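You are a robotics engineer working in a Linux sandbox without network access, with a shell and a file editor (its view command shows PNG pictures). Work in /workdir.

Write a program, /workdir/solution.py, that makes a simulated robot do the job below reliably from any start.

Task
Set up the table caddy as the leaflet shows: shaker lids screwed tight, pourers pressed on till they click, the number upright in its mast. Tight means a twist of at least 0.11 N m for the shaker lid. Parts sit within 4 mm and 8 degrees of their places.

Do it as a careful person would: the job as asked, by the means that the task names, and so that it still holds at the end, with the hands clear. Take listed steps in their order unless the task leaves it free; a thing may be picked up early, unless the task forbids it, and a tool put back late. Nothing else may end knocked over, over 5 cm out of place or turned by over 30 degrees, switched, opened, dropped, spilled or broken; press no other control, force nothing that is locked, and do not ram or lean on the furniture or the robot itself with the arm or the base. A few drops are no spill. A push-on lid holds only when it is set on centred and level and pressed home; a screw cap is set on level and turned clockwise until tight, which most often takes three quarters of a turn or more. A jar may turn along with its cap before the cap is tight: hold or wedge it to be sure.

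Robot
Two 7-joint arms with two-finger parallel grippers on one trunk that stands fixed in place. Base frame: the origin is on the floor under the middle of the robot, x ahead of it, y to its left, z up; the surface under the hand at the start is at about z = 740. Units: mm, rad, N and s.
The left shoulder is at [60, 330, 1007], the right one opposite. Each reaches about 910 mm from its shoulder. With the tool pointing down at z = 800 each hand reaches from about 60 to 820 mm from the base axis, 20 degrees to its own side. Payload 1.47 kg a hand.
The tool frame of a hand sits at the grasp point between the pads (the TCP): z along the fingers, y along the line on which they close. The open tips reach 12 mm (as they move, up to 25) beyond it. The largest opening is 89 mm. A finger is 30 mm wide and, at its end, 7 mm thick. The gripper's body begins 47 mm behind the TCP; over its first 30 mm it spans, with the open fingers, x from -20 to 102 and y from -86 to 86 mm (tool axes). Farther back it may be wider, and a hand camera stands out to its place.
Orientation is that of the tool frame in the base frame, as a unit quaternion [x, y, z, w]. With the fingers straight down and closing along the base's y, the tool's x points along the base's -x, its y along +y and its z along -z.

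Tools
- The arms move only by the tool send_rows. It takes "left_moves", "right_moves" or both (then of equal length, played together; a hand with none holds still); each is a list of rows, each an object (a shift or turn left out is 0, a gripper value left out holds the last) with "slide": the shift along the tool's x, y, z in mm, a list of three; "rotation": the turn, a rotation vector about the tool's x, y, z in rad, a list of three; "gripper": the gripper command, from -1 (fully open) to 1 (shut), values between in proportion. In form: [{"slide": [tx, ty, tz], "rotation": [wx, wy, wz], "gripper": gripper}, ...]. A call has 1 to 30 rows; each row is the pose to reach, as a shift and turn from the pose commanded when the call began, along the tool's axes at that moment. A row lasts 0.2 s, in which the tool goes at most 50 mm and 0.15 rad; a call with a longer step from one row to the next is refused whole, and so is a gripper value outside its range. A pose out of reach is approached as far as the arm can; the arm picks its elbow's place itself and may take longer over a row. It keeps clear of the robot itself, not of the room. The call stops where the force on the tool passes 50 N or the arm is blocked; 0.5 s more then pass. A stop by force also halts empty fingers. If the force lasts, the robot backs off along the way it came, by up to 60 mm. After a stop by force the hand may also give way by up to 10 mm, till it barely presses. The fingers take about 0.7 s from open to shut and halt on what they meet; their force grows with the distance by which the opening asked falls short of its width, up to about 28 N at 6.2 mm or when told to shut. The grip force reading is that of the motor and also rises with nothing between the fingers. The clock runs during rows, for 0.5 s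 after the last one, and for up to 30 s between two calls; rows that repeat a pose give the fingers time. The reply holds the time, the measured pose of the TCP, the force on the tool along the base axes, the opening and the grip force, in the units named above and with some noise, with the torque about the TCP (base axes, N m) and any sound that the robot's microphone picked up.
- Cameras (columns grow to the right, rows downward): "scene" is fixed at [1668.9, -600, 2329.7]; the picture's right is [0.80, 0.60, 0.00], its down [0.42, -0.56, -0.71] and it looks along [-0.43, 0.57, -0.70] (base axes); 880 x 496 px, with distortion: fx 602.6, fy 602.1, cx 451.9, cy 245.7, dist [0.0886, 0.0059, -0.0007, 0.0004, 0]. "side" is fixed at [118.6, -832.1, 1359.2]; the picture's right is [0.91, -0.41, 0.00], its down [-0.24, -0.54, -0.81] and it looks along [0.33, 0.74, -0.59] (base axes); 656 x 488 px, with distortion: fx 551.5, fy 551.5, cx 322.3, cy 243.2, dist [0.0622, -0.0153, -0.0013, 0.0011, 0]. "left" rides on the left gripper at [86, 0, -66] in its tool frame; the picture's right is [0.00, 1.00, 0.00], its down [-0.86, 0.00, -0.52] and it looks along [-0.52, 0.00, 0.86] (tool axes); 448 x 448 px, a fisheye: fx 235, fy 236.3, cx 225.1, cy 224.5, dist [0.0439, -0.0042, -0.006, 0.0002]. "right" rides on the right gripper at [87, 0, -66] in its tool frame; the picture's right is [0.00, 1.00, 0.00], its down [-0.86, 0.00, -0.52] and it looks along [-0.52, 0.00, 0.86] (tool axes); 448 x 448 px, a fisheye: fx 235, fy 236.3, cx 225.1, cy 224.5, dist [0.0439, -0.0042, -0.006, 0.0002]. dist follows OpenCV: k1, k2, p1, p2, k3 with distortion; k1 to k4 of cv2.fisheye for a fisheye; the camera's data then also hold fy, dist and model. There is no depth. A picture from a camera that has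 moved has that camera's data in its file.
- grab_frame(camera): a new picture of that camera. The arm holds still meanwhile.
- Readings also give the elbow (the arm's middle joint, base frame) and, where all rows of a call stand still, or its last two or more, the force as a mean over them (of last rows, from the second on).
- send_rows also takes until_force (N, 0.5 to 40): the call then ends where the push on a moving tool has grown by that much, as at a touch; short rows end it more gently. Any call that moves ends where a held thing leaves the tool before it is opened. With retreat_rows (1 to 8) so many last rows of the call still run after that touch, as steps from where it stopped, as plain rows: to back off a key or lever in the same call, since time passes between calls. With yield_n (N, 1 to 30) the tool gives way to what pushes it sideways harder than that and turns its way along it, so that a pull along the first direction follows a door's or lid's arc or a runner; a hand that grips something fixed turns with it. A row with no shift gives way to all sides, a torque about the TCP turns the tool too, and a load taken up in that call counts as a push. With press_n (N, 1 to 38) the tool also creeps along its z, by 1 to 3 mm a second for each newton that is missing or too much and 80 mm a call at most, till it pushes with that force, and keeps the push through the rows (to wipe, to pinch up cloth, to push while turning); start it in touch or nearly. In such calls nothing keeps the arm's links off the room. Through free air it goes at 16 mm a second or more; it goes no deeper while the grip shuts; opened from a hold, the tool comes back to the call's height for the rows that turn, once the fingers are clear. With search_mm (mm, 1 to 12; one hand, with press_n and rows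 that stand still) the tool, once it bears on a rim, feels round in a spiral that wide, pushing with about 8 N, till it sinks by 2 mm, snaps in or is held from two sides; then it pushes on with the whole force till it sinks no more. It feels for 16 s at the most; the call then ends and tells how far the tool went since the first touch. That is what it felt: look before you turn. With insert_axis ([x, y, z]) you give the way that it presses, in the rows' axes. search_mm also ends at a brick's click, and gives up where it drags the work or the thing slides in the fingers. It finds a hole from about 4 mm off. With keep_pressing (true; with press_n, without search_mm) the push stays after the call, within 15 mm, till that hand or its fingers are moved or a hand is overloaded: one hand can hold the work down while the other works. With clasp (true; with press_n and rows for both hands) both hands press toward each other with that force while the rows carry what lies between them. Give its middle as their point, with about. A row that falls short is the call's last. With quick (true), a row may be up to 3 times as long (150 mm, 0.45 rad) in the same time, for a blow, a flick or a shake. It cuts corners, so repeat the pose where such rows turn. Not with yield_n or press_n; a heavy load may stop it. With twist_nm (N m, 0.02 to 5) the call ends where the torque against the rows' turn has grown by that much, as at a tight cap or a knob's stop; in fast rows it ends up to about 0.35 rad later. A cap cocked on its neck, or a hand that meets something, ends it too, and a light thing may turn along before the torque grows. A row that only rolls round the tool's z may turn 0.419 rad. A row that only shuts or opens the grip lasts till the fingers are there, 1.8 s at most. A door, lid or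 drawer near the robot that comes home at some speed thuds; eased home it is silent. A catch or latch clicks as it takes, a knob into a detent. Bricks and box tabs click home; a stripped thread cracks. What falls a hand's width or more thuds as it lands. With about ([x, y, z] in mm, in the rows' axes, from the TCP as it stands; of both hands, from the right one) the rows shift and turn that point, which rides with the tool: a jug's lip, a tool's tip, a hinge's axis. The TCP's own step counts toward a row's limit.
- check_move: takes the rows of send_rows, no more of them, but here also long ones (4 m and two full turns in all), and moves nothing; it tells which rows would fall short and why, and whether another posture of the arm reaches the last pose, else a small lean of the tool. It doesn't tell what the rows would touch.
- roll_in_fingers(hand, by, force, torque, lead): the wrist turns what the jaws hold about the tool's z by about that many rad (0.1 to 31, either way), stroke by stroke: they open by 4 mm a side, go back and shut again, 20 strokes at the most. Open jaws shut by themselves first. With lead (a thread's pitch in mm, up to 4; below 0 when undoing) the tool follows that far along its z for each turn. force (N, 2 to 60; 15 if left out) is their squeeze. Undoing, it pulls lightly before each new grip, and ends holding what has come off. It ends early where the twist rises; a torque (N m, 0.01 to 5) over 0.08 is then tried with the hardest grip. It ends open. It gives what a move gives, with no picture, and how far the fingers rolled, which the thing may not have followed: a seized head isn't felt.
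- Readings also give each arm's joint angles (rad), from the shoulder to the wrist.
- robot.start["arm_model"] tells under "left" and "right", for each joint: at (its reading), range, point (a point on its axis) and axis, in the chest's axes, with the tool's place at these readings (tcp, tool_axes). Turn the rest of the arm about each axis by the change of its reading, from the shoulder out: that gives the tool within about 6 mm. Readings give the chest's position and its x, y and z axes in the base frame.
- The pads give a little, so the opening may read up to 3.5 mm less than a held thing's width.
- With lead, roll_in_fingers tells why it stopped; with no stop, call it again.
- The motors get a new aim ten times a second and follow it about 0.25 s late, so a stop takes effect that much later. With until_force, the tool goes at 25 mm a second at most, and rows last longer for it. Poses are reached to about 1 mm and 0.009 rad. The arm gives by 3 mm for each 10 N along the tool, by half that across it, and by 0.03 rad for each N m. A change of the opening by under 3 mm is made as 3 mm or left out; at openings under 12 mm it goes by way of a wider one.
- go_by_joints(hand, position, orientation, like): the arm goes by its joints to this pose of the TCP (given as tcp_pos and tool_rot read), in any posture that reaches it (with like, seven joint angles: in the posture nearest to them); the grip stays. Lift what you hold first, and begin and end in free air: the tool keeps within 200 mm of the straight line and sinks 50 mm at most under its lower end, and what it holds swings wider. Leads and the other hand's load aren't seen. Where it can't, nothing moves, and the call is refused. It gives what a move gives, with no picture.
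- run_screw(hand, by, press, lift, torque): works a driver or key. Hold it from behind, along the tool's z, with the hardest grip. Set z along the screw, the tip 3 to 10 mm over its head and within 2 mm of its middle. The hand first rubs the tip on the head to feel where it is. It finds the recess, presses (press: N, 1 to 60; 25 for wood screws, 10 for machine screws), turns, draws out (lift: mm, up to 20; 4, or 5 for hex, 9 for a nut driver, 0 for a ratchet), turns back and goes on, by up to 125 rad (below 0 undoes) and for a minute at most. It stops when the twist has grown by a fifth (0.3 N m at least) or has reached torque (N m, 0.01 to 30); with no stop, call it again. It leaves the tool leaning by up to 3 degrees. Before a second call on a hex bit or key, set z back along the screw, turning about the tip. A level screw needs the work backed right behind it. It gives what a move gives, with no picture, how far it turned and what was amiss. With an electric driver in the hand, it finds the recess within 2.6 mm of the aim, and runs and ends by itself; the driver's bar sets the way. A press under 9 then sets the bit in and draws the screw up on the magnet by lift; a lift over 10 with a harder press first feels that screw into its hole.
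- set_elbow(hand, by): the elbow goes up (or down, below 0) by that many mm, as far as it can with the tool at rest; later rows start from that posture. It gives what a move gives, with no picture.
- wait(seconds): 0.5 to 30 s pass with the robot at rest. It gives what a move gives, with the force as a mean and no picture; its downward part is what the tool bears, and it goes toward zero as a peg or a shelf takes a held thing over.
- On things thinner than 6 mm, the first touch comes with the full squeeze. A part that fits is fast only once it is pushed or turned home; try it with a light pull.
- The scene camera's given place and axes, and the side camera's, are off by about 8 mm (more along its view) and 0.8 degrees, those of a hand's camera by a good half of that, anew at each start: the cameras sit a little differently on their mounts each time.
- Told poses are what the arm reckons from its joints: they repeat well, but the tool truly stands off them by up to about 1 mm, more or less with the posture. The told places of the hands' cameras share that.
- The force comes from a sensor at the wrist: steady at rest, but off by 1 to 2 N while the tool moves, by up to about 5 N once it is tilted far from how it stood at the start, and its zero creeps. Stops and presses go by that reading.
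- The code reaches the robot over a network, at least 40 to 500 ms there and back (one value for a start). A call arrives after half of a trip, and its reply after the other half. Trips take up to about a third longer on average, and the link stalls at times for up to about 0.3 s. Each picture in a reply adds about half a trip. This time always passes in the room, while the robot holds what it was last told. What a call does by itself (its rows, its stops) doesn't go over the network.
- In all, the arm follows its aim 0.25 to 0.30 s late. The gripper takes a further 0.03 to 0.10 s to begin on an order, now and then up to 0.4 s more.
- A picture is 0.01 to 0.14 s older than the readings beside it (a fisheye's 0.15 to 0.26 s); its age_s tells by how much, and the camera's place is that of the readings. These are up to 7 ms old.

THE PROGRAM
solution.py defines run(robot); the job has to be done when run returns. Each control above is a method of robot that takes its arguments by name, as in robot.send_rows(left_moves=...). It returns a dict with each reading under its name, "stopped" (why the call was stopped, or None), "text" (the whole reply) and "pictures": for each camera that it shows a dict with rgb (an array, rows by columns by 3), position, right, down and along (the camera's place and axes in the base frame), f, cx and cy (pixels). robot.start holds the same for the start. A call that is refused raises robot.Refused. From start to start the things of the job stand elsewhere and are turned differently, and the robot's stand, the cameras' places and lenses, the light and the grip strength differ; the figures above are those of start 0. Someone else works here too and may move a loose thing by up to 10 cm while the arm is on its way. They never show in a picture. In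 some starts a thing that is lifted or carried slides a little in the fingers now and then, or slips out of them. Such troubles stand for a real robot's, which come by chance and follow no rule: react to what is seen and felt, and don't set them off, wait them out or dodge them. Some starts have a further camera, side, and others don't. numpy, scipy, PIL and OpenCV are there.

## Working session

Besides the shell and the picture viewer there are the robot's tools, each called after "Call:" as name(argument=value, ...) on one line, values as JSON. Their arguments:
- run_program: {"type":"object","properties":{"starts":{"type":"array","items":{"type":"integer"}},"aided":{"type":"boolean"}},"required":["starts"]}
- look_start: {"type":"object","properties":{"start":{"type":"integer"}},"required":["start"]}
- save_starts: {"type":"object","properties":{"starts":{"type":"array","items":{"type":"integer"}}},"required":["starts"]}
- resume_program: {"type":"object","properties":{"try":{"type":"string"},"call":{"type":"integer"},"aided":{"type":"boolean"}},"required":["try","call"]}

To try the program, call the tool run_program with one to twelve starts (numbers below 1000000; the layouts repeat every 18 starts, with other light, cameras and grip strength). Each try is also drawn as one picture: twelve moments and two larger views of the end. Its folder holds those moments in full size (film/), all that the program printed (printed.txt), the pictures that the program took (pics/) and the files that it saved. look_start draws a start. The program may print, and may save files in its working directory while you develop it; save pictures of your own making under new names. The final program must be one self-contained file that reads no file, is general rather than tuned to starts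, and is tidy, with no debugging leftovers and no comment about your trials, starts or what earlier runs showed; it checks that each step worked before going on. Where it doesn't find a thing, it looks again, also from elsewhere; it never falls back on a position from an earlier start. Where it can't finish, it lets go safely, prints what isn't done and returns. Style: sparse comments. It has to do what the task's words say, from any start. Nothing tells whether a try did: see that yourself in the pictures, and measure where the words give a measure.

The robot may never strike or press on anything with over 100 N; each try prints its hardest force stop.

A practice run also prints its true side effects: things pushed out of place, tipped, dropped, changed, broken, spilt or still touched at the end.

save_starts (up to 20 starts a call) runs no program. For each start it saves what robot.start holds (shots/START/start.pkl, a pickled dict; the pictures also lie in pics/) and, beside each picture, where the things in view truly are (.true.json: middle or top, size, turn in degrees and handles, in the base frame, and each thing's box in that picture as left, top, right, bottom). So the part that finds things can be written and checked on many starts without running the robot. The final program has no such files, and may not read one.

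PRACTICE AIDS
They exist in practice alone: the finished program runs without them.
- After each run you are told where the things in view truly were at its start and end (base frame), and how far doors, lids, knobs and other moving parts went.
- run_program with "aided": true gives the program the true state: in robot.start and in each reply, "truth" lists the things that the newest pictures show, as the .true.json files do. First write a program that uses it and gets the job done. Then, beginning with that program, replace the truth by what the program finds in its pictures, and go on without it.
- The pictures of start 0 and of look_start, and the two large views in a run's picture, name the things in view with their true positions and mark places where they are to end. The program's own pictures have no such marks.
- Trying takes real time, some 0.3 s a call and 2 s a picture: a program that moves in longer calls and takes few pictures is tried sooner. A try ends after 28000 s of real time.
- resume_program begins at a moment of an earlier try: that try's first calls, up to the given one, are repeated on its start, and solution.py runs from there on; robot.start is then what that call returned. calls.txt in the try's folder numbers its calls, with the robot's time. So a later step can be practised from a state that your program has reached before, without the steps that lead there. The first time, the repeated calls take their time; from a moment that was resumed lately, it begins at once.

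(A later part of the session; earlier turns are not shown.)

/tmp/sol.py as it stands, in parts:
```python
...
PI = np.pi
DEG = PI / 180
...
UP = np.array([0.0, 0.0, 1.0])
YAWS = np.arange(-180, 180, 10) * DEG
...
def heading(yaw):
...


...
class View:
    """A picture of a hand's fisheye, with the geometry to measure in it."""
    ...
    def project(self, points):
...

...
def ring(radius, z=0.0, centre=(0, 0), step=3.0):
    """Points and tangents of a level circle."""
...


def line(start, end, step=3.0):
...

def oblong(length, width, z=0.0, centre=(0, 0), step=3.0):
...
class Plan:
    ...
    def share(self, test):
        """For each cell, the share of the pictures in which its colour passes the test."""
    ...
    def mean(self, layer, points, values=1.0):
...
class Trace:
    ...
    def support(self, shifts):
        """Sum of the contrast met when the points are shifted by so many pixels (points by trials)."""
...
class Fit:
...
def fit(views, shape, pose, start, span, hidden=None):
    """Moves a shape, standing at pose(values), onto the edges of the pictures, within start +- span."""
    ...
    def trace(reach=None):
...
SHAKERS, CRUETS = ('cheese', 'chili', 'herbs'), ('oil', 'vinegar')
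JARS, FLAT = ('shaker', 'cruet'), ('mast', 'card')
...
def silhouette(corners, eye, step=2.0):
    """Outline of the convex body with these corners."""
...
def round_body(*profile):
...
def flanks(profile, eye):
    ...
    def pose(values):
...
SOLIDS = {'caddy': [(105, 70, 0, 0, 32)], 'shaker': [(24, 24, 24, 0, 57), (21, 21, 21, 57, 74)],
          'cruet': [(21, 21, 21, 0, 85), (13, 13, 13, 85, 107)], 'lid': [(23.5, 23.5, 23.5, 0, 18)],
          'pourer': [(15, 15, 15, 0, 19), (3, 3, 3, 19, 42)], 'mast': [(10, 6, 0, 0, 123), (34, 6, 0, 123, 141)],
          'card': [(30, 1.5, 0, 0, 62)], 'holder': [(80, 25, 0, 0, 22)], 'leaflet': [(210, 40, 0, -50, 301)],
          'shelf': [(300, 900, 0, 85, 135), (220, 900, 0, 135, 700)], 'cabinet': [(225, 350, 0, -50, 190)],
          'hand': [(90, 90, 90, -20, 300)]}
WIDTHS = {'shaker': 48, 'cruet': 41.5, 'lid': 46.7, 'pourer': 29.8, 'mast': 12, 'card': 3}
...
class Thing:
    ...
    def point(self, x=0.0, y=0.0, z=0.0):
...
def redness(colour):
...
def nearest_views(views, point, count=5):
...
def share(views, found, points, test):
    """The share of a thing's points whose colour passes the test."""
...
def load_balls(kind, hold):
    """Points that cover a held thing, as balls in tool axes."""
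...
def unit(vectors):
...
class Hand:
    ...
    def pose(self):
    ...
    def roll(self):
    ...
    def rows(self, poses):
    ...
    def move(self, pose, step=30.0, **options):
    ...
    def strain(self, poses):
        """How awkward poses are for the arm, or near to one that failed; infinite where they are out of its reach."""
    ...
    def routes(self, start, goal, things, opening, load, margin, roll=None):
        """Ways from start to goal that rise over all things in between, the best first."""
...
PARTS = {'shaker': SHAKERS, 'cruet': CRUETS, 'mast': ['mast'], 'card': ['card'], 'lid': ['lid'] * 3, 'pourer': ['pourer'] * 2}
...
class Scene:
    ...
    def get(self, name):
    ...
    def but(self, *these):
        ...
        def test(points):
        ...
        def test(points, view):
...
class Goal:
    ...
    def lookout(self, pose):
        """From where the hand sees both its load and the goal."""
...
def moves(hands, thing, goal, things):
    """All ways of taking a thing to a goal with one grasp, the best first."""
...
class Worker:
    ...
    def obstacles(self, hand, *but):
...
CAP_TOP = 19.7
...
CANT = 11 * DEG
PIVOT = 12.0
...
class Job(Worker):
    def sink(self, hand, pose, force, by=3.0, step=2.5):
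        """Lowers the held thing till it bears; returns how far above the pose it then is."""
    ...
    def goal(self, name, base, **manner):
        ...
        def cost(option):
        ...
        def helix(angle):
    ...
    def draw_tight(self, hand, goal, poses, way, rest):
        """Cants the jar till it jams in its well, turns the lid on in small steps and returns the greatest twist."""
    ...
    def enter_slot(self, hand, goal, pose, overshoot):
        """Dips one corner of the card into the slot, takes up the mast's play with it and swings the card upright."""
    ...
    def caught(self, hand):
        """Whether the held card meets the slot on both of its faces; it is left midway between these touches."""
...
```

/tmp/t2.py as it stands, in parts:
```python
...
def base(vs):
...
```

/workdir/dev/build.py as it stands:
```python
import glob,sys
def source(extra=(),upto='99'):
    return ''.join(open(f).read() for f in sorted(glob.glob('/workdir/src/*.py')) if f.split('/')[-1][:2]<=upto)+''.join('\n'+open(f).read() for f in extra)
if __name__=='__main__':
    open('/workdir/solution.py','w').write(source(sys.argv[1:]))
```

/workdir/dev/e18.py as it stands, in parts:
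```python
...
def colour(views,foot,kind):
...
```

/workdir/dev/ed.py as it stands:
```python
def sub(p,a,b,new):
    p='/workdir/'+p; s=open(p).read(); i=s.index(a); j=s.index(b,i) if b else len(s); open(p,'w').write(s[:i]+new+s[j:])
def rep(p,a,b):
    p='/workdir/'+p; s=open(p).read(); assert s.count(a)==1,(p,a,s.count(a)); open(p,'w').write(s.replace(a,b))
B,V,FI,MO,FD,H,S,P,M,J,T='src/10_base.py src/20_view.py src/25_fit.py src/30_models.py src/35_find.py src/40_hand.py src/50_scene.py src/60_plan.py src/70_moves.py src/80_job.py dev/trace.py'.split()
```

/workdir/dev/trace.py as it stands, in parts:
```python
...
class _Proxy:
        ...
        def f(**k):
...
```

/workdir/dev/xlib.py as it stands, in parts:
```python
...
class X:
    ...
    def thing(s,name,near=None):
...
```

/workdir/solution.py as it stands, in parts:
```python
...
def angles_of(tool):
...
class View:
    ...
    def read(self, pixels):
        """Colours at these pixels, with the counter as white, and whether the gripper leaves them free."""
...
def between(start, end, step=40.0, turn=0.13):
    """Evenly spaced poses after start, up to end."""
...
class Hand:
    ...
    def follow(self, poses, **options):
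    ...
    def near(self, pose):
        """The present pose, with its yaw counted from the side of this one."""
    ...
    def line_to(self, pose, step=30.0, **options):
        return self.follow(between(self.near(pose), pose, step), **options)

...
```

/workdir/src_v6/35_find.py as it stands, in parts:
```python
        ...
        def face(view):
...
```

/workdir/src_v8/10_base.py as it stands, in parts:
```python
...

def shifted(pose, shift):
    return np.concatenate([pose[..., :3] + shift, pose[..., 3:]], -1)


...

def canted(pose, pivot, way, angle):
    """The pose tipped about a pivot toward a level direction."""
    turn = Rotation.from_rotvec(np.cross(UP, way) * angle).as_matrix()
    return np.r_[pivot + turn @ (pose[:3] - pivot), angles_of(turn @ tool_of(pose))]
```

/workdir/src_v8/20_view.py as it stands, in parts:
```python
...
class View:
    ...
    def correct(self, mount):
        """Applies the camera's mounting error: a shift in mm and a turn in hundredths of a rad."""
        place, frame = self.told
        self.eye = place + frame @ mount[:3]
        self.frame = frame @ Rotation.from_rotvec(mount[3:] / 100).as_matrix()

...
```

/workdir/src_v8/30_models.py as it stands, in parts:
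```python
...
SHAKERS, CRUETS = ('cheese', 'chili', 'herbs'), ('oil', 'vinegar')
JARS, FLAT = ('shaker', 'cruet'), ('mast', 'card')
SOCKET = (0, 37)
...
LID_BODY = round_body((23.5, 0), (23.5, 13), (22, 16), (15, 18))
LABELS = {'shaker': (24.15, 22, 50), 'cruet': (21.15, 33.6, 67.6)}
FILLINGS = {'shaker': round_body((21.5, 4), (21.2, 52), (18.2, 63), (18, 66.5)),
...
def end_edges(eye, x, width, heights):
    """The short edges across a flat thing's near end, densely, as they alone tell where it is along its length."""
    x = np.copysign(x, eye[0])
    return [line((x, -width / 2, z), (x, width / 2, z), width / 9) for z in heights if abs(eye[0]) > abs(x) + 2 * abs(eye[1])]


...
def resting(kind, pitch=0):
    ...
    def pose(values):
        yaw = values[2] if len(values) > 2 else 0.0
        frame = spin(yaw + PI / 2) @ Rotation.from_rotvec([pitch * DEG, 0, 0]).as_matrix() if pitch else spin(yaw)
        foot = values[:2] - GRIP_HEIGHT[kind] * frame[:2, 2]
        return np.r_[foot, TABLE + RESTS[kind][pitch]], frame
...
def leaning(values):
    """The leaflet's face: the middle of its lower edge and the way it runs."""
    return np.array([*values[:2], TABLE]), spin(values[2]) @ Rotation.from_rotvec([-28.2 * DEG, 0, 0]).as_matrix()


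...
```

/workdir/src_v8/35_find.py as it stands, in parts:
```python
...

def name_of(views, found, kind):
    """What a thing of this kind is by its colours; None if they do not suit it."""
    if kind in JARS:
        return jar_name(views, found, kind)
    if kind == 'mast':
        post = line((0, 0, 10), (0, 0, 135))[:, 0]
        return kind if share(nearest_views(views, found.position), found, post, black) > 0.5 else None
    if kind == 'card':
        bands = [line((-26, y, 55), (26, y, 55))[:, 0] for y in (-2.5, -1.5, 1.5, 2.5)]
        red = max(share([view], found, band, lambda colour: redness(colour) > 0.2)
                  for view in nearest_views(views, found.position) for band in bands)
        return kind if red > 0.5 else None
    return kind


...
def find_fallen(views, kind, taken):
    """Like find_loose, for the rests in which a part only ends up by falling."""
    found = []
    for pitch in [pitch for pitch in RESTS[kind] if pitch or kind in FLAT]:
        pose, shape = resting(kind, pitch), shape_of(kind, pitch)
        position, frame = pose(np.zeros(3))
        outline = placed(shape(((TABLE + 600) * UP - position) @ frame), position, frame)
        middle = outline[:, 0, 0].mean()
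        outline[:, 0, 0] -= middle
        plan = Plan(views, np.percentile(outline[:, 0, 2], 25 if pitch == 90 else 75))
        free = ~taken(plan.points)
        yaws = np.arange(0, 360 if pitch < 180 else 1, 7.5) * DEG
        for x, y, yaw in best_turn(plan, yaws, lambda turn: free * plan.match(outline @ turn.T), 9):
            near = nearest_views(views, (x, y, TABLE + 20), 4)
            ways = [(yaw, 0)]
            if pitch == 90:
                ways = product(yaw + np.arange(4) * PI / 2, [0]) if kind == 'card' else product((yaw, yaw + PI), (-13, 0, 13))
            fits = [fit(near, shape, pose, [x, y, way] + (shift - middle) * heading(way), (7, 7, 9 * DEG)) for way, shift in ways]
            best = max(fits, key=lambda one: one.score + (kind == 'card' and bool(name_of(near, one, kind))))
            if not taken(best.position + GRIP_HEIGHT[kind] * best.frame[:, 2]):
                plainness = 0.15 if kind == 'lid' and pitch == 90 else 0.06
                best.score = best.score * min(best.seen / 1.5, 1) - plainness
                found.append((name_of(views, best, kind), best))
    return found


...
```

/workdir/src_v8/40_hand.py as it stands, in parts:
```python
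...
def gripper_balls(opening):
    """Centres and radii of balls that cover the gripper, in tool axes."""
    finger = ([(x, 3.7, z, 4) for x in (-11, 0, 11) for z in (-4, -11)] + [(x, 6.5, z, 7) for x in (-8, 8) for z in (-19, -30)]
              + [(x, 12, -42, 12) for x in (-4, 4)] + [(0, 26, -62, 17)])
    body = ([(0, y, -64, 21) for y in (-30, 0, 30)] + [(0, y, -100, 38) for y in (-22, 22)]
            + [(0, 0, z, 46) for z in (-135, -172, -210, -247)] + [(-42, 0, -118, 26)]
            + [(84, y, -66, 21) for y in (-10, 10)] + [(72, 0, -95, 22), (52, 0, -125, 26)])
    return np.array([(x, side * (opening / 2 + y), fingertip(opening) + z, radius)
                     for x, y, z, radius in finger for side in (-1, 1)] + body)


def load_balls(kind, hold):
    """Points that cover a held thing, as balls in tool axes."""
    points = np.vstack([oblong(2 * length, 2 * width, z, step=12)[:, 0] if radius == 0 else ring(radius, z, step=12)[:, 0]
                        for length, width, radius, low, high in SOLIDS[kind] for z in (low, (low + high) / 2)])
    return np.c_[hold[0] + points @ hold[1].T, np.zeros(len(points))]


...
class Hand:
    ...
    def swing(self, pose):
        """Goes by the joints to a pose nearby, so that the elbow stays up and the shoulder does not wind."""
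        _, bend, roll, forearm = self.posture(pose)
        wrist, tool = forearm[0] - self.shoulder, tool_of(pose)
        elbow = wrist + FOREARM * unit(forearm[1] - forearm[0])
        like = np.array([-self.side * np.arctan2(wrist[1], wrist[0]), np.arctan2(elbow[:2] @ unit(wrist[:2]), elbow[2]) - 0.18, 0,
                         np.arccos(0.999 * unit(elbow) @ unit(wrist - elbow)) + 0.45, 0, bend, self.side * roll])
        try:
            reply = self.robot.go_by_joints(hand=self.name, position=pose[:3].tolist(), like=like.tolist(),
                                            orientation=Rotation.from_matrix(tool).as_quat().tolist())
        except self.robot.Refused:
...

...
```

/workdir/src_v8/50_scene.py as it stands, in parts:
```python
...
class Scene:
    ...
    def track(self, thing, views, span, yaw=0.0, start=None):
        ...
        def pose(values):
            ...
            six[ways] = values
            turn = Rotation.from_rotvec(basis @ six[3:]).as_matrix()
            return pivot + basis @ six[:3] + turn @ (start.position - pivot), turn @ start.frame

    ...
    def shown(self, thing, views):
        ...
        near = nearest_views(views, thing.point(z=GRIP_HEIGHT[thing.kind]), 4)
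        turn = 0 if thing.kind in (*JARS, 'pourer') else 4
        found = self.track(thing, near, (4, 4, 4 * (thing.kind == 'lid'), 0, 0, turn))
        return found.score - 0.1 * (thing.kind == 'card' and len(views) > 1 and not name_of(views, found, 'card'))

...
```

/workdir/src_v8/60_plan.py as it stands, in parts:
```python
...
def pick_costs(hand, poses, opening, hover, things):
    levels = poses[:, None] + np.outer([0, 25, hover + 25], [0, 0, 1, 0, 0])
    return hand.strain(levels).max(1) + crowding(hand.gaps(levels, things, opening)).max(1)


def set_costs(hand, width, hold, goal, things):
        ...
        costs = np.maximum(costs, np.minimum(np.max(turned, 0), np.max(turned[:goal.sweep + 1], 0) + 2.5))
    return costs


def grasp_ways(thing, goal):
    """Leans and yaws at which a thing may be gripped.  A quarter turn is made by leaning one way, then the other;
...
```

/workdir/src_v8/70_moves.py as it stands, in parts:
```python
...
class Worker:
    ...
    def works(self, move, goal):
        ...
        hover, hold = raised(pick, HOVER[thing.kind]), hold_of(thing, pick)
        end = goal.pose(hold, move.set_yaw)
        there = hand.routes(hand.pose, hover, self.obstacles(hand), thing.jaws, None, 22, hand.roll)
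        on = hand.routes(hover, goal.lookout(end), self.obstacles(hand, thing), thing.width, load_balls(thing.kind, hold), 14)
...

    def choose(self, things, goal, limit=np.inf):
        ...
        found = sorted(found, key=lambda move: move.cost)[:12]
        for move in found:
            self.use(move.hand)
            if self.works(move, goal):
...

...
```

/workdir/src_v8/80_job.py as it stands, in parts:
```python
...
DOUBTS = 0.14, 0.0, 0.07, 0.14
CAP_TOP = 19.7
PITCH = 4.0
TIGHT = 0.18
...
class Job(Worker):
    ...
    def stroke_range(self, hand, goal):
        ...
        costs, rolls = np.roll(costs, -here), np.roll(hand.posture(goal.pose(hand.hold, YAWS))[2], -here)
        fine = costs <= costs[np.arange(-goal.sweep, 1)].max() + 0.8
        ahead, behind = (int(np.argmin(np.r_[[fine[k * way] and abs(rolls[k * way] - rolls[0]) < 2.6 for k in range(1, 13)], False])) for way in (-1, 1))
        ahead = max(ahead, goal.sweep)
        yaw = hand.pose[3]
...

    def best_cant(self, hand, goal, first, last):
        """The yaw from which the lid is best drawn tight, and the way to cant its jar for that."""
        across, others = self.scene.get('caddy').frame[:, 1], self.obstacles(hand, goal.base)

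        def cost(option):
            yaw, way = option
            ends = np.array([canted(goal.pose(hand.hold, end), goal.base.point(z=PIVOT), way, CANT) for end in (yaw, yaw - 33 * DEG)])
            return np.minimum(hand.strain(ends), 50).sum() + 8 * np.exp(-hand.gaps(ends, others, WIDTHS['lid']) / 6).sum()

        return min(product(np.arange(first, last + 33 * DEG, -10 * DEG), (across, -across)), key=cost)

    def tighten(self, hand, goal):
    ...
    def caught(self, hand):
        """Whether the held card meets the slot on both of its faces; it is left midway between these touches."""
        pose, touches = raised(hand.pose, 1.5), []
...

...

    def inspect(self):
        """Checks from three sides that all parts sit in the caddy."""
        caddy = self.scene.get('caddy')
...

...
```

View /workdir/v/a.png

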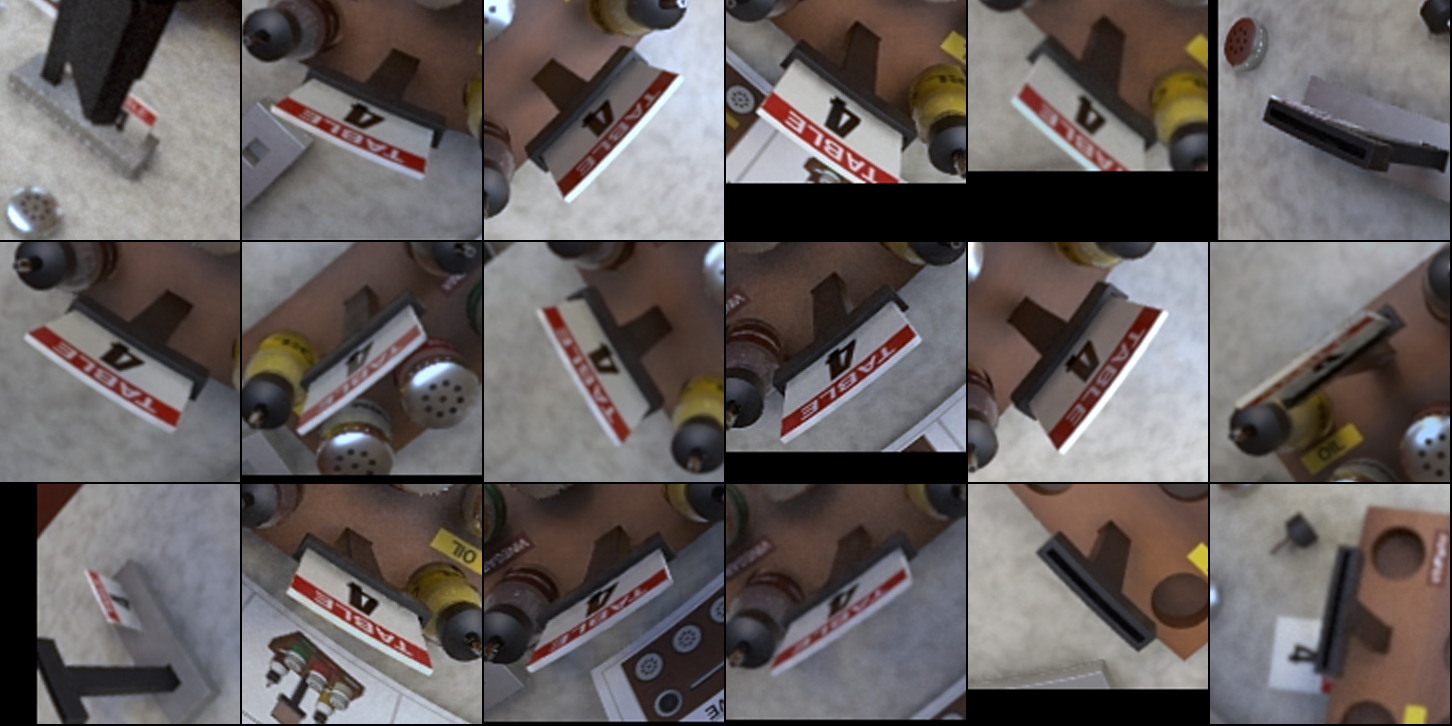

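```bash
cd /workdir/dev && cat > /tmp/e.py <<'E'
from ed import *
sub(FD,"    if kind == 'card':\n        bands","    return kind\n\n\ndef hole_depth",'''    if kind == 'card':
        return kind if any(shows_print(view, found) for view in nearest_views(views, found.position)) else None
''')
rep(FD,"def name_of(views, found, kind):",'''def shows_print(view, card):
    """Whether a picture shows the card's red band over its pale face."""
    bands = [line((-26, y, 55), (26, y, 55))[:, 0] for y in (-2.5, -1.5, 1.5, 2.5)]
    margins = np.vstack([line((x, 0, 22), (x, 0, 44))[:, 0] for x in (-25, -22, 22, 25)])
    red = max(share([view], card, band, lambda colour: redness(colour) > 0.2) for band in bands)
    return red > 0.5 and share([view], card, margins, lambda colour: colour.mean(-1) > 0.5) > 0.4


def name_of(views, found, kind):''')
rep(S,"found.score - 0.1 * (thing.kind == 'card'","found.score - 0.2 * (thing.kind == 'card'")
E
PYTHONPATH=.:$PYTHONPATH python3 /tmp/e.py; cd ..; for d in runs/0[234]*; do [ -f $d/notes.txt ] && grep -q "slipped" $d/notes.txt && ! grep -q DROP $d/notes.txt && { echo "$d"; grep -B2 "slipped" $d/notes.txt | grep -E "left the tool|slipped" | sed 's/  */ /g' | cut -c1-110; }; done 2>/dev/null | cut -c1-120 | awk '/^runs/{printf "\n%s ",substr($0,6);next} /TROUBLE/{printf "%s; ",$6;next} {match($0,/\} \[[^]]*\]|[0-9] +\[[^]]*\]/); printf "%s ",substr($0,RSTART+2,RLENGTH-2)}'
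```

```text
032_start0 [330.2 127.2 897.6] herbs; 
035_start36 [ 408.5 -289.9 851.1] lid; 
035_start37 [ 564.6 -253.5 807.8] pourer; 
035_start38 [ 581.2 -286.3 845.8] lid; [ 605.2 -148.5 810.3] pourer; 
035_start39 [ 612.3 -274.4 939.8] pourer; 
036_start101 [ 586.1 -266.2 872.3] lid; [ 597.3 -272.2 814.6] lid; 
036_start110 [ 501.1 -414.7 812.9] lid; 
038_start112 [ 420.8 -445.7 820.1] lid; 
038_start119 [ 539.3 -361. 809.7] lid; 
040_start144 [ 580.1 -235.6 955.7] lid; 
043_start167 [ 499.7 -320.7 866.4] pourer; 
044_start165 [ 506. -219.7 911.9] mast; 
044_start169 [586.8 138.8 908.9] herbs; [ 715.7 -254.5 937.3] mast; 
044_start174 [ 407.8 -149. 833.2] pourer; [ 671.6 -426.8 796.4] pourer; 
```

```bash
cd /workdir && ls runs/046_start10; cat runs/046_start10/printed.txt; ./n.sh 046_start10 s 204 640 | cut -c1-150 | grep -v stock; ./n.sh 046_start6 s 86 350 | cut -c1-400 | sed 's/caddy.*card/../'
```

```text
calls.txt
film
film.png
fits.pkl
log0.pkl
log1.pkl
log2.pkl
notes.txt
pics
printed.txt
solution.py
Trouble: dropped
Trouble: no grasp takes the card to its place
Trouble: no grasp takes the card to its place
Trouble: no grasp takes the card to its place
Trouble: no grasp takes the card to its place
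Trouble: dropped
Trouble: no grasp takes the card to its place
Not done: number card in the mast; final check
--- /workdir/runs/046_start10
[204 326s] DROP at [ 563. -229.  741.] tilt 90
[204 326s] TROUBLE Trouble dropped
[270 409s] == slot_card card
[270 409s] == restage card 
[270 409s] == restage card 
[270 409s] == shift_clear card
[270 409s] == push_clear card
[279 462s] TROUBLE Trouble no grasp takes the card to its place
[347 543s] == slot_card card
[347 543s] == restage card 
[347 543s] == restage card 
[347 543s] == shift_clear card
[347 543s] == push_clear card
[356 594s] TROUBLE Trouble no grasp takes the card to its place
[423 680s] == slot_card card
[423 680s] == restage card 
[423 680s] == restage card 
[423 680s] == shift_clear card
[423 680s] == push_clear card
[436 736s] TROUBLE Trouble no grasp takes the card to its place
[503 818s] == slot_card card
[503 818s] == restage card 
[503 818s] == restage card 
[503 818s] == shift_clear card
[503 818s] == push_clear card
[516 875s] TROUBLE Trouble no grasp takes the card to its place
[585 959s] == slot_card card
[585 959s] == restage card 
[585 959s] TAKE card right cost 8.6 yaw 94 lean 48 set 290
[601 1011s] == put_down right  
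[613 1031s] TAKE card right cost 0.1 yaw 20 lean 0 set 23
[626 1048s] DROP card [ 580.4 -191.3  930.8    0.3    0. ]
[629 1051s] DROP at [ 572. -165.  741.] tilt 90
[629 1051s] TROUBLE Trouble dropped
--- /workdir/runs/046_start6
[86 174s] DROP mast [ 691.5 -152.5  953.7    1.5    0.3]
[89 177s] DROP at [ 605. -150.  746.] tilt 90
[89 177s] TROUBLE Trouble dropped
[154 278s] stock [] ..*(684,-283) lid(470,-137) lid(473,-254) lid(578,-369) pourer/90(574,-273) pourer/
[154 278s] == seat_mast mast
[154 278s] == restage mast 
[157 314s] TAKE mast left cost 6.9 yaw 6 lean 48 set 170
[170 337s] == put_down left  
[190 376s] TAKE mast right cost 1.6 yaw 80 lean 16 set 92
[204 399s] DROP mast [ 626.5 -166.6  949.6    1.4    0.3]
[207 403s] DROP at [ 575. -253.  746.] tilt 90
[207 403s] TROUBLE Trouble dropped
[273 511s] stock [] ..*(684,-283) lid(470,-137) lid(577,-369) lid(473,-254) pourer/90(453,-71) pourer/9
[273 511s] == seat_mast mast
[273 511s] == restage mast 
[273 511s] TAKE mast right cost 8.2 yaw -112 lean -28 set -50
[284 563s] == put_down right  
[293 582s] TAKE mast right cost 1.8 yaw 40 lean 8 set 92
[312 620s] == caught right
[320 630s] == slot_card card
[320 630s] TAKE card right cost 2.6 yaw 82 lean 16 set 92
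[336 658s] == enter_slot right   
[342 677s] == caught right
[349 690s] == inspect
```

```bash
cd /workdir/dev && cat > /tmp/e.py <<'E'
from ed import *
rep(H,"        return self.follow(between(self.near(pose), pose, step), **options)","""        start = np.r_[self.near(pose), angles_of(self.tool)[2]]
        return self.follow(between(start, np.r_[pose, 0], step), **options)""")
E
PYTHONPATH=.:$PYTHONPATH python3 /tmp/e.py; cd ..; python3 dev/build.py; awk 'length>130{print FILENAME":"FNR": "length}' src/*.py | wc -l;  awk 'length>120' src/*.py | wc -l; cat > dev/lint.py <<'E'
import ast,re,collections
s=open('/workdir/solution.py').read(); t=ast.parse(s)
words=collections.Counter(re.findall(r'\w+',s))
for n in ast.walk(t):
    if isinstance(n,(ast.FunctionDef,ast.ClassDef)) and words[n.name]<2: print('unused def',n.name)
    if isinstance(n,ast.FunctionDef):
        st={x.id for x in ast.walk(n) if isinstance(x,ast.Name) and isinstance(x.ctx,ast.Store)}|{a.arg for a in n.args.args}
        ld={x.id for x in ast.walk(n) if isinstance(x,ast.Name) and isinstance(x.ctx,ast.Load)}
        if st-ld-{'_','self'}: print('unused in',n.name,st-ld-{'_','self'})
for n in t.body:
    if isinstance(n,ast.Assign):
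        for x in ast.walk(n.targets[0]):
            if isinstance(x,ast.Name) and words[x.id]<2: print('unused const',x.id)
E
python3 dev/lint.py; grep -n "line_to(\|\.move(" src/*.py | grep -n "canted"
```

```text
8
40
unused in leaflet_shape {'eye'}
unused def run
```

```bash
cd /workdir && awk 'length>120{print FILENAME":"FNR":"$0}' src/*.py | cut -c5-
```

```text
20_view.py:117:        return sum(test(colour.astype(np.float32)) * weight.astype(np.float32) for colour, weight in self.layers) / (self.weight + 0.3)
25_fit.py:63:            moved = np.stack([view.project(p + local[:, 0] @ f.T) - view.project(edges[:, 0]) for p, f in nudged], 2) * 100
25_fit.py:72:    support = [sum(t.support(s @ some.T) for t, s in zip(traces, slopes)) for some in np.array_split(trials, len(trials) // 1500 + 1)]
30_models.py:87:    return np.vstack([silhouette(round_body((14.8, 0), (14.8, 15.6), (9.3, 19.7)), eye), flanks([(3.2, 24), (2.1, 42)], eye)])
30_models.py:93:    return [line((x, -width / 2, z), (x, width / 2, z), width / 9) for z in heights if abs(eye[0]) > abs(x) + 2 * abs(eye[1])]
35_find.py:208:                ways = product(yaw + np.arange(4) * PI / 2, [0]) if kind == 'card' else product((yaw, yaw + PI), (-13, 0, 13))
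35_find.py:209:            fits = [fit(near, shape, pose, [x, y, way] + (shift - middle) * heading(way), (7, 7, 9 * DEG)) for way, shift in ways]
35_find.py:236:            marks.append((local[:, 0], trace.at + offsets[:, None] * trace.normal, trace.normal * np.sqrt(weights)[:, None]))
40_hand.py:10:    finger = ([(x, 3.7, z, 4) for x in (-11, 0, 11) for z in (-4, -11)] + [(x, 6.5, z, 7) for x in (-8, 8) for z in (-19, -30)]
40_hand.py:21:    points = np.vstack([oblong(2 * length, 2 * width, z, step=12)[:, 0] if radius == 0 else ring(radius, z, step=12)[:, 0]
40_hand.py:93:            origin, tool = origin + tool @ rows[-1]['slide'], tool @ Rotation.from_rotvec(rows[-1]['rotation']).as_matrix()
40_hand.py:102:        like = np.array([-self.side * np.arctan2(wrist[1], wrist[0]), np.arctan2(elbow[:2] @ unit(wrist[:2]), elbow[2]) - 0.18, 0,
40_hand.py:168:        view = View(self.robot.grab_frame(camera=self.name)['pictures'][self.name], self.tcp, self.tool, self.opening, self.mount)
40_hand.py:231:                if np.abs(rolls).max() > max(2.9, abs(rolls[0]) + 0.05) or path[:, 0].min() < min(start[0], goal[0], 280) - 1:
40_hand.py:234:                tight = self.gaps(path[:, None] + np.outer(lifts, [0, 0, 1, 0, 0]), things, opening, load).min(-1) < margin
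50_scene.py:5:PARTS = {'shaker': SHAKERS, 'cruet': CRUETS, 'mast': ['mast'], 'card': ['card'], 'lid': ['lid'] * 3, 'pourer': ['pourer'] * 2}
50_scene.py:6:SURE = {'caddy': 0.5, 'holder': 0.33, 'shaker': 0.36, 'cruet': 0.36, 'lid': 0.4, 'pourer': 0.42, 'mast': 0.36, 'card': 0.36}
50_scene.py:60:        """Fits a thing near where it is taken to be; span gives the shifts and turns allowed, in level axes with this yaw."""
50_scene.py:77:        turn = 12 if thing.lying else 0 if thing.pitch or thing.kind in (*JARS, 'pourer') else 6 if thing.kind in PARTS else 4
50_scene.py:111:        unslid = replace(thing, position=hand.tcp + hand.tool @ hand.first_hold[0], frame=hand.tool @ hand.first_hold[1])
50_scene.py:138:        """A part as it would sit in each of its empty seats, with how well that fits; an empty well looks a bit like a jar."""
50_scene.py:143:                    thing = Thing(name, kind, base.point(*foot), base.frame @ Rotation.from_rotvec([*tilt, 0]).as_matrix(), base)
50_scene.py:161:        """Finds all things anew: first those that are plain to see, then the doubtful and, on a later look, the fallen."""
50_scene.py:194:            if room[index] > 42 and len(chosen) < 12 and all(np.linalg.norm(spots[index] - spot) > 60 for spot in chosen):
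60_plan.py:41:        return np.concatenate([pose[..., :3] + (self.rise + self.back / 2) * UP - self.back * heading(pose[..., 3]), pose[..., 3:]], -1)
60_plan.py:90:        turned = [np.where(np.abs(rolls - np.roll(rolls, k)) < PI, np.roll(seated, k), np.inf) for k in range(2 * goal.sweep)]
60_plan.py:138:    """Ways of pushing a thing to a roomy place with the shut fingertips, as (cost, hand, start, end), the best first."""
70_moves.py:70:        on = hand.routes(hover, goal.lookout(end), self.obstacles(hand, thing), thing.width, load_balls(thing.kind, hold), 14)
70_moves.py:74:        found = [move for thing in things for move in moves(self.hands, thing, goal, self.scene.but(thing)) if move.cost < limit]
80_job.py:95:        ahead, behind = (int(np.argmin(np.r_[[fine[k * way] and abs(rolls[k * way] - rolls[0]) < 2.6 for k in range(1, 13)], False])) for way in (-1, 1))
80_job.py:106:            ends = np.array([canted(goal.pose(hand.hold, end), goal.base.point(z=PIVOT), way, CANT) for end in (yaw, yaw - 33 * DEG)])
80_job.py:107:            return np.minimum(hand.strain(ends), 50).sum() + 8 * np.exp(-hand.gaps(ends, others, WIDTHS['lid']) / 6).sum()
80_job.py:125:                twist = self.draw_tight(hand, goal, [helix(angle) for angle in np.arange(yaw, last, -3 * DEG)[:12]], way, rest)
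80_job.py:166:        hand.follow([shifted(canted(pose, pivot, way, part * share * CANT), part * shift) for part in np.linspace(1, 0, 6)])
80_job.py:188:            options.append((costs.min() + np.linalg.norm(hand.tcp - pourer.position) / 500, hand, YAWS[costs.argmin()], lean))
80_job.py:216:            if self.enter_slot(hand, goal, pose, overshoot) and self.sink(hand, pose, 3, 4, 1.0) < 5 and self.caught(hand):
80_job.py:255:        groups = (('{} shaker in its well', self.seat_jar, SHAKERS, seated), ('lid tight on the {}', self.screw_lid, SHAKERS, closed),
80_job.py:256:                  ('{} cruet in its well', self.seat_jar, CRUETS, seated), ('pourer clicked onto the {}', self.press_pourer, CRUETS, closed),
80_job.py:257:                  ('{} in its socket', self.seat_mast, ['mast'], seated), ('number {} in the mast', self.slot_card, ['card'], seated))
80_job.py:258:        return [(title.format(name), step, name) for title, step, names, done in groups for name in names if name not in done]
```

```bash
cd /workdir/dev && cat > /tmp/e.py <<'E'
from ed import *
rep(V,"        return sum(test(colour.astype(np.float32)) * weight.astype(np.float32) for colour, weight in self.layers) / (self.weight + 0.3)",
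"""        passed = sum(test(colour.astype(np.float32)) * weight.astype(np.float32) for colour, weight in self.layers)
        return passed / (self.weight + 0.3)""")
rep(FI,"            moved = np.stack([view.project(p + local[:, 0] @ f.T) - view.project(edges[:, 0]) for p, f in nudged], 2) * 100",
"""            pixels = view.project(edges[:, 0])
            moved = np.stack([view.project(p + local[:, 0] @ f.T) - pixels for p, f in nudged], 2) * 100""")
rep(FI,"    support = [sum(t.support(s @ some.T) for t, s in zip(traces, slopes)) for some in np.array_split(trials, len(trials) // 1500 + 1)]",
"""    support = [sum(t.support(s @ some.T) for t, s in zip(traces, slopes))
               for some in np.array_split(trials, len(trials) // 1500 + 1)]""")
rep(MO,"    return np.vstack([silhouette(round_body((14.8, 0), (14.8, 15.6), (9.3, 19.7)), eye), flanks([(3.2, 24), (2.1, 42)], eye)])",
"    return np.vstack([silhouette(CAP_BODY, eye), flanks([(3.2, 24), (2.1, 42)], eye)])")
rep(MO,"LABELS = {","CAP_BODY = round_body((14.8, 0), (14.8, 15.6), (9.3, 19.7))\nLABELS = {")
rep(MO,"""    x = np.copysign(x, eye[0])
    return [line((x, -width / 2, z), (x, width / 2, z), width / 9) for z in heights if abs(eye[0]) > abs(x) + 2 * abs(eye[1])]""",
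"""    in_sight, x = abs(eye[0]) > x + 2 * abs(eye[1]), np.copysign(x, eye[0])
    return [line((x, -width / 2, z), (x, width / 2, z), width / 9) for z in heights if in_sight]""")
sub(FD,"            ways = [(yaw, 0)]\n","            best = max(fits, key=lambda one","""            if pitch != 90:
                ways = [(yaw, 0)]
            elif kind == 'card':
                ways = product(yaw + np.arange(4) * PI / 2, [0])
            else:
                ways = product((yaw, yaw + PI), (-13, 0, 13))
            fits = [fit(near, shape, pose, [x, y, way] + (shift - middle) * heading(way), (7, 7, 9 * DEG))
                    for way, shift in ways]
""")
rep(FD,"            marks.append((local[:, 0], trace.at + offsets[:, None] * trace.normal, trace.normal * np.sqrt(weights)[:, None]))",
"""            pixels = trace.at + offsets[:, None] * trace.normal
            marks.append((local[:, 0], pixels, trace.normal * np.sqrt(weights)[:, None]))""")
sub(H,"    finger = ([(x, 3.7","    body = (","""    finger = ([(x, 3.7, z, 4) for x in (-11, 0, 11) for z in (-4, -11)]
              + [(x, 6.5, z, 7) for x in (-8, 8) for z in (-19, -30)] + [(x, 12, -42, 12) for x in (-4, 4)])
""")
sub(H,"    points = np.vstack([oblong(2 * length","    return np.c_[hold","""    points = np.vstack([ring(radius, z, step=12) if radius else oblong(2 * length, 2 * width, z, step=12)
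                        for length, width, radius, low, high in SOLIDS[kind] for z in (low, (low + high) / 2)])[:, 0]
""")
rep(H,"            origin, tool = origin + tool @ rows[-1]['slide'], tool @ Rotation.from_rotvec(rows[-1]['rotation']).as_matrix()",
"            origin, tool = origin + tool @ rows[-1]['slide'], tool @ turned(rows[-1]['rotation'])")
sub(H,"        like = np.array([-self.side","        try:\n            reply = self.robot.go_by","""        pan, tilt = np.arctan2(wrist[1], wrist[0]), np.arctan2(elbow[:2] @ unit(wrist[:2]), elbow[2])
        fold = np.arccos(0.999 * unit(elbow) @ unit(wrist - elbow))
        like = np.array([-self.side * pan, tilt - 0.18, 0, fold + 0.45, 0, bend, self.side * roll])
""")
rep(H,"        view = View(self.robot.grab_frame(camera=self.name)['pictures'][self.name], self.tcp, self.tool, self.opening, self.mount)",
"""        picture = self.robot.grab_frame(camera=self.name)['pictures'][self.name]
        view = View(picture, self.tcp, self.tool, self.opening, self.mount)""")
rep(H,"                if np.abs(rolls).max() > max(2.9, abs(rolls[0]) + 0.05) or path[:, 0].min() < min(start[0], goal[0], 280) - 1:",
"""                wound = np.abs(rolls).max() > max(2.9, abs(rolls[0]) + 0.05)
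                if wound or path[:, 0].min() < min(start[0], goal[0], 280) - 1:""")
rep(H,"                tight = self.gaps(path[:, None] + np.outer(lifts, [0, 0, 1, 0, 0]), things, opening, load).min(-1) < margin",
"                tight = self.gaps(stacked(path, lifts), things, opening, load).min(-1) < margin")
rep(P,"    levels = poses[:, None] + np.outer([0, 25, hover + 25], [0, 0, 1, 0, 0])","    levels = stacked(poses, [0, 25, hover + 25])")
rep(B,"def canted(","""def stacked(poses, lifts):
    return poses[:, None] + np.outer(lifts, [0, 0, 1, 0, 0])


def canted(""")
rep(B,"def shifted(","""def turned(vector):
    return Rotation.from_rotvec(vector).as_matrix()


def shifted(""")
rep(B,"Rotation.from_rotvec(np.cross(UP, way) * angle).as_matrix()","turned(np.cross(UP, way) * angle)")
rep(V,"Rotation.from_rotvec(mount[3:] / 100).as_matrix()","turned(mount[3:] / 100)")
rep(MO,"Rotation.from_rotvec([pitch * DEG, 0, 0]).as_matrix()","turned([pitch * DEG, 0, 0])")
rep(MO,"Rotation.from_rotvec([-28.2 * DEG, 0, 0]).as_matrix()","turned([-28.2 * DEG, 0, 0])")
rep(S,"Rotation.from_rotvec(basis @ six[3:]).as_matrix()","turned(basis @ six[3:])")
rep(S,"Rotation.from_rotvec([*tilt, 0]).as_matrix()","turned([*tilt, 0])")
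rep(S,"'card': ['card'], 'lid':","'card': ['card'],\n         'lid':")
rep(S,"'lid': 0.4, 'pourer': 0.42, 'mast'","'lid': 0.4, 'pourer': 0.42,\n        'mast'")
rep(S,"Fits a thing near where it is taken to be; span gives the shifts and turns allowed, in level axes with this yaw.","Fits a thing near its last place; span gives the shifts and turns allowed, in level axes with this yaw.")
rep(S,"        turn = 12 if thing.lying else 0 if thing.pitch or thing.kind in (*JARS, 'pourer') else 6 if thing.kind in PARTS else 4",
"        turn = 12 if thing.lying else 0 if thing.pitch or thing.kind in ROUND else 6 if thing.kind in PARTS else 4")
rep(S,"thing.kind in (*JARS, 'pourer') else 4","thing.kind in ROUND else 4")
rep(MO,"JARS, FLAT = ('shaker', 'cruet'), ('mast', 'card')","JARS, ROUND, FLAT = ('shaker', 'cruet'), ('shaker', 'cruet', 'pourer'), ('mast', 'card')")
rep(S,"        unslid = replace(thing, position=hand.tcp + hand.tool @ hand.first_hold[0], frame=hand.tool @ hand.first_hold[1])",
"""        offset, frame = hand.first_hold
        unslid = replace(thing, position=hand.tcp + hand.tool @ offset, frame=hand.tool @ frame)""")
rep(S,"A part as it would sit in each of its empty seats, with how well that fits; an empty well looks a bit like a jar.","A part in each of its empty seats, with how well that fits; an empty well looks a bit like a jar.")
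rep(S,"Finds all things anew: first those that are plain to see, then the doubtful and, on a later look, the fallen.","Finds all things anew: first the plain ones, then the doubtful and, on a later look, the fallen.")
rep(S,"            if room[index] > 42 and len(chosen) < 12 and all(np.linalg.norm(spots[index] - spot) > 60 for spot in chosen):\n                chosen.append(spots[index])\n        return chosen",
"            if room[index] > 42 and all(np.linalg.norm(spots[index] - spot) > 60 for spot in chosen):\n                chosen.append(spots[index])\n        return chosen[:12]")
rep(P,"        return np.concatenate([pose[..., :3] + (self.rise + self.back / 2) * UP - self.back * heading(pose[..., 3]), pose[..., 3:]], -1)",
"        return shifted(pose, (self.rise + self.back / 2) * UP - self.back * heading(pose[..., 3]))")
sub(P,"        turned = [np.where","    return costs\n\n\ndef grasp_ways","""        onward = [np.where(np.abs(rolls - np.roll(rolls, k)) < PI, np.roll(seated, k), np.inf)
                  for k in range(2 * goal.sweep)]
        costs = np.maximum(costs, np.minimum(np.max(onward, 0), np.max(onward[:goal.sweep + 1], 0) + 2.5))
""")
rep(P,"Ways of pushing a thing to a roomy place with the shut fingertips, as (cost, hand, start, end), the best first.","Ways of pushing a thing to a roomy place with shut fingers, as (cost, hand, start, end), the best first.")
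rep(M,"        on = hand.routes(hover, goal.lookout(end), self.obstacles(hand, thing), thing.width, load_balls(thing.kind, hold), 14)",
"        on = hand.routes(hover, end, self.obstacles(hand, thing), thing.width, load_balls(thing.kind, hold), 14)")
rep(M,"        end = goal.pose(hold, move.set_yaw)\n","        end = goal.lookout(goal.pose(hold, move.set_yaw))\n")
sub(M,"        found = [move for thing in things for move in moves(","        for move in found:\n            self.use","""        found = [move for thing in things for move in moves(self.hands, thing, goal, self.scene.but(thing))]
        found = sorted((move for move in found if move.cost < limit), key=lambda move: move.cost)[:12]
""")
sub(J,"        fine = costs <= costs[np.arange","        ahead = max(ahead","""        fine = (costs <= costs[np.arange(-goal.sweep, 1)].max() + 0.8) & (np.abs(rolls - rolls[0]) < 2.6)
        ahead, behind = (fine[way * np.arange(1, 13)].cumprod().sum() for way in (-1, 1))
""")
sub(J,"        def cost(option):\n            yaw, way = option","        return min(product(np.arange(first","""        def cost(option):
            yaw, way = option
            ends = np.array([canted(goal.pose(hand.hold, end), pivot, way, CANT) for end in (yaw, yaw - 33 * DEG)])
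            gaps = hand.gaps(ends, others, WIDTHS['lid'])
            return np.minimum(hand.strain(ends), 50).sum() + 8 * np.exp(-gaps / 6).sum()

""")
rep(J,"        across, others = self.scene.get('caddy').frame[:, 1], self.obstacles(hand, goal.base)\n","        across, others = self.scene.get('caddy').frame[:, 1], self.obstacles(hand, goal.base)\n        pivot = goal.base.point(z=PIVOT)\n")
rep(J,"                twist = self.draw_tight(hand, goal, [helix(angle) for angle in np.arange(yaw, last, -3 * DEG)[:12]], way, rest)",
"""                stroke = [helix(angle) for angle in np.arange(yaw, last, -3 * DEG)[:12]]
                twist = self.draw_tight(hand, goal, stroke, way, rest)""")
rep(J,"        hand.follow([shifted(canted(pose, pivot, way, part * share * CANT), part * shift) for part in np.linspace(1, 0, 6)])",
"        hand.follow([shifted(canted(pose, pivot, way, part * share * CANT), part * shift)\n                     for part in np.linspace(1, 0, 6)])")
rep(J,"""            options.append((costs.min() + np.linalg.norm(hand.tcp - pourer.position) / 500, hand, YAWS[costs.argmin()], lean))""",
"""            costs += np.linalg.norm(hand.tcp - pourer.position) / 500
            options.append((costs.min(), hand, YAWS[costs.argmin()], lean))""")
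rep(J,"            if self.enter_slot(hand, goal, pose, overshoot) and self.sink(hand, pose, 3, 4, 1.0) < 5 and self.caught(hand):",
"""            entered = self.enter_slot(hand, goal, pose, overshoot)
            if entered and self.sink(hand, pose, 3, 4, 1.0) < 5 and self.caught(hand):""")
sub(J,"        groups = (('{} shaker","\n    def inspect","""        groups = (('{} shaker in its well', self.seat_jar, SHAKERS, seated),
                  ('lid tight on the {}', self.screw_lid, SHAKERS, closed),
                  ('{} cruet in its well', self.seat_jar, CRUETS, seated),
                  ('pourer clicked onto the {}', self.press_pourer, CRUETS, closed),
                  ('{} in its socket', self.seat_mast, ['mast'], seated),
                  ('number {} in the mast', self.slot_card, ['card'], seated))
        return [(title.format(name), step, name)
                for title, step, names, done in groups for name in names if name not in done]
""")
rep(J,"Whether the held card meets the slot on both of its faces; it is left midway between these touches.","Whether the held thing meets its slot on both faces; it is left midway between these touches.")
rep(J,"CAP_TOP = 19.7\n","")
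rep(MO,"CAP_BODY = round_body((14.8, 0), (14.8, 15.6), (9.3, 19.7))","CAP_TOP = 19.7\nCAP_BODY = round_body((14.8, 0), (14.8, 15.6), (9.3, CAP_TOP))")
E
PYTHONPATH=.:$PYTHONPATH python3 /tmp/e.py; cd ..; awk 'length>120{print FILENAME":"FNR":"$0}' src/*.py | cut -c5-; grep -n "turned" src/*.py | grep -v "turned(" | cut -c1-150; python3 dev/build.py; python3 dev/lint.py
```

```text
src/35_find.py:98:        turned = [fit(views, pourer_shape, pose, [*place, turn * PI / 4], (span, span, PI / 8)) for turn in range(8)]
src/35_find.py:99:        found = fit(views, pourer_shape, pose, max(turned, key=score_of).values, (2, 2, 6 * DEG))
src/35_find.py:120:    """The yaws to try for a thing; one that was seen before is not turned end for end."""
src/60_plan.py:11:    """Where a thing is to go: the place of its foot in a base's axes (or on the counter), and how it may be turned."""
unused in leaflet_shape {'eye'}
unused def run
```

```bash
cd /workdir/dev && cat > /tmp/e.py <<'E'
from ed import *
rep(H,"for z in (-19, -30)] + [(x, 12, -42, 12) for x in (-4, 4)])","for z in (-19, -30)]\n              + [(x, 12, -42, 12) for x in (-4, 4)] + [(0, 26, -62, 17)])")
rep(FD,"turned = [fit(","rough = [fit("); rep(FD,"max(turned, key","max(rough, key")
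E
PYTHONPATH=.:$PYTHONPATH python3 /tmp/e.py; cd ..; diff <(cat src_v8/*.py) <(cat src/*.py) | grep -c '^[<>]'; python3 dev/build.py; cd dev; time python3 m4.py 0 4 1 2>&1 | tail -5 | cut -c1-200; cd ..; python3 dev/build.py dev/trace.py; python3 -c "import solution"
```

```text
177
0 c [ 349. -108.] 173 h [ 498. -291.]  worst 6 8s
1 c [630. -37.] -90 h [ 707. -308.]  worst 4 9s
2 c [580.  45.] 3 h [ 729. -293.]  worst 2 10s
3 c [497. -48.] 88 h [ 503. -265.]  worst 3 7s
real	0m34.998s
user	0m30.655s
sys	0m3.582s
```

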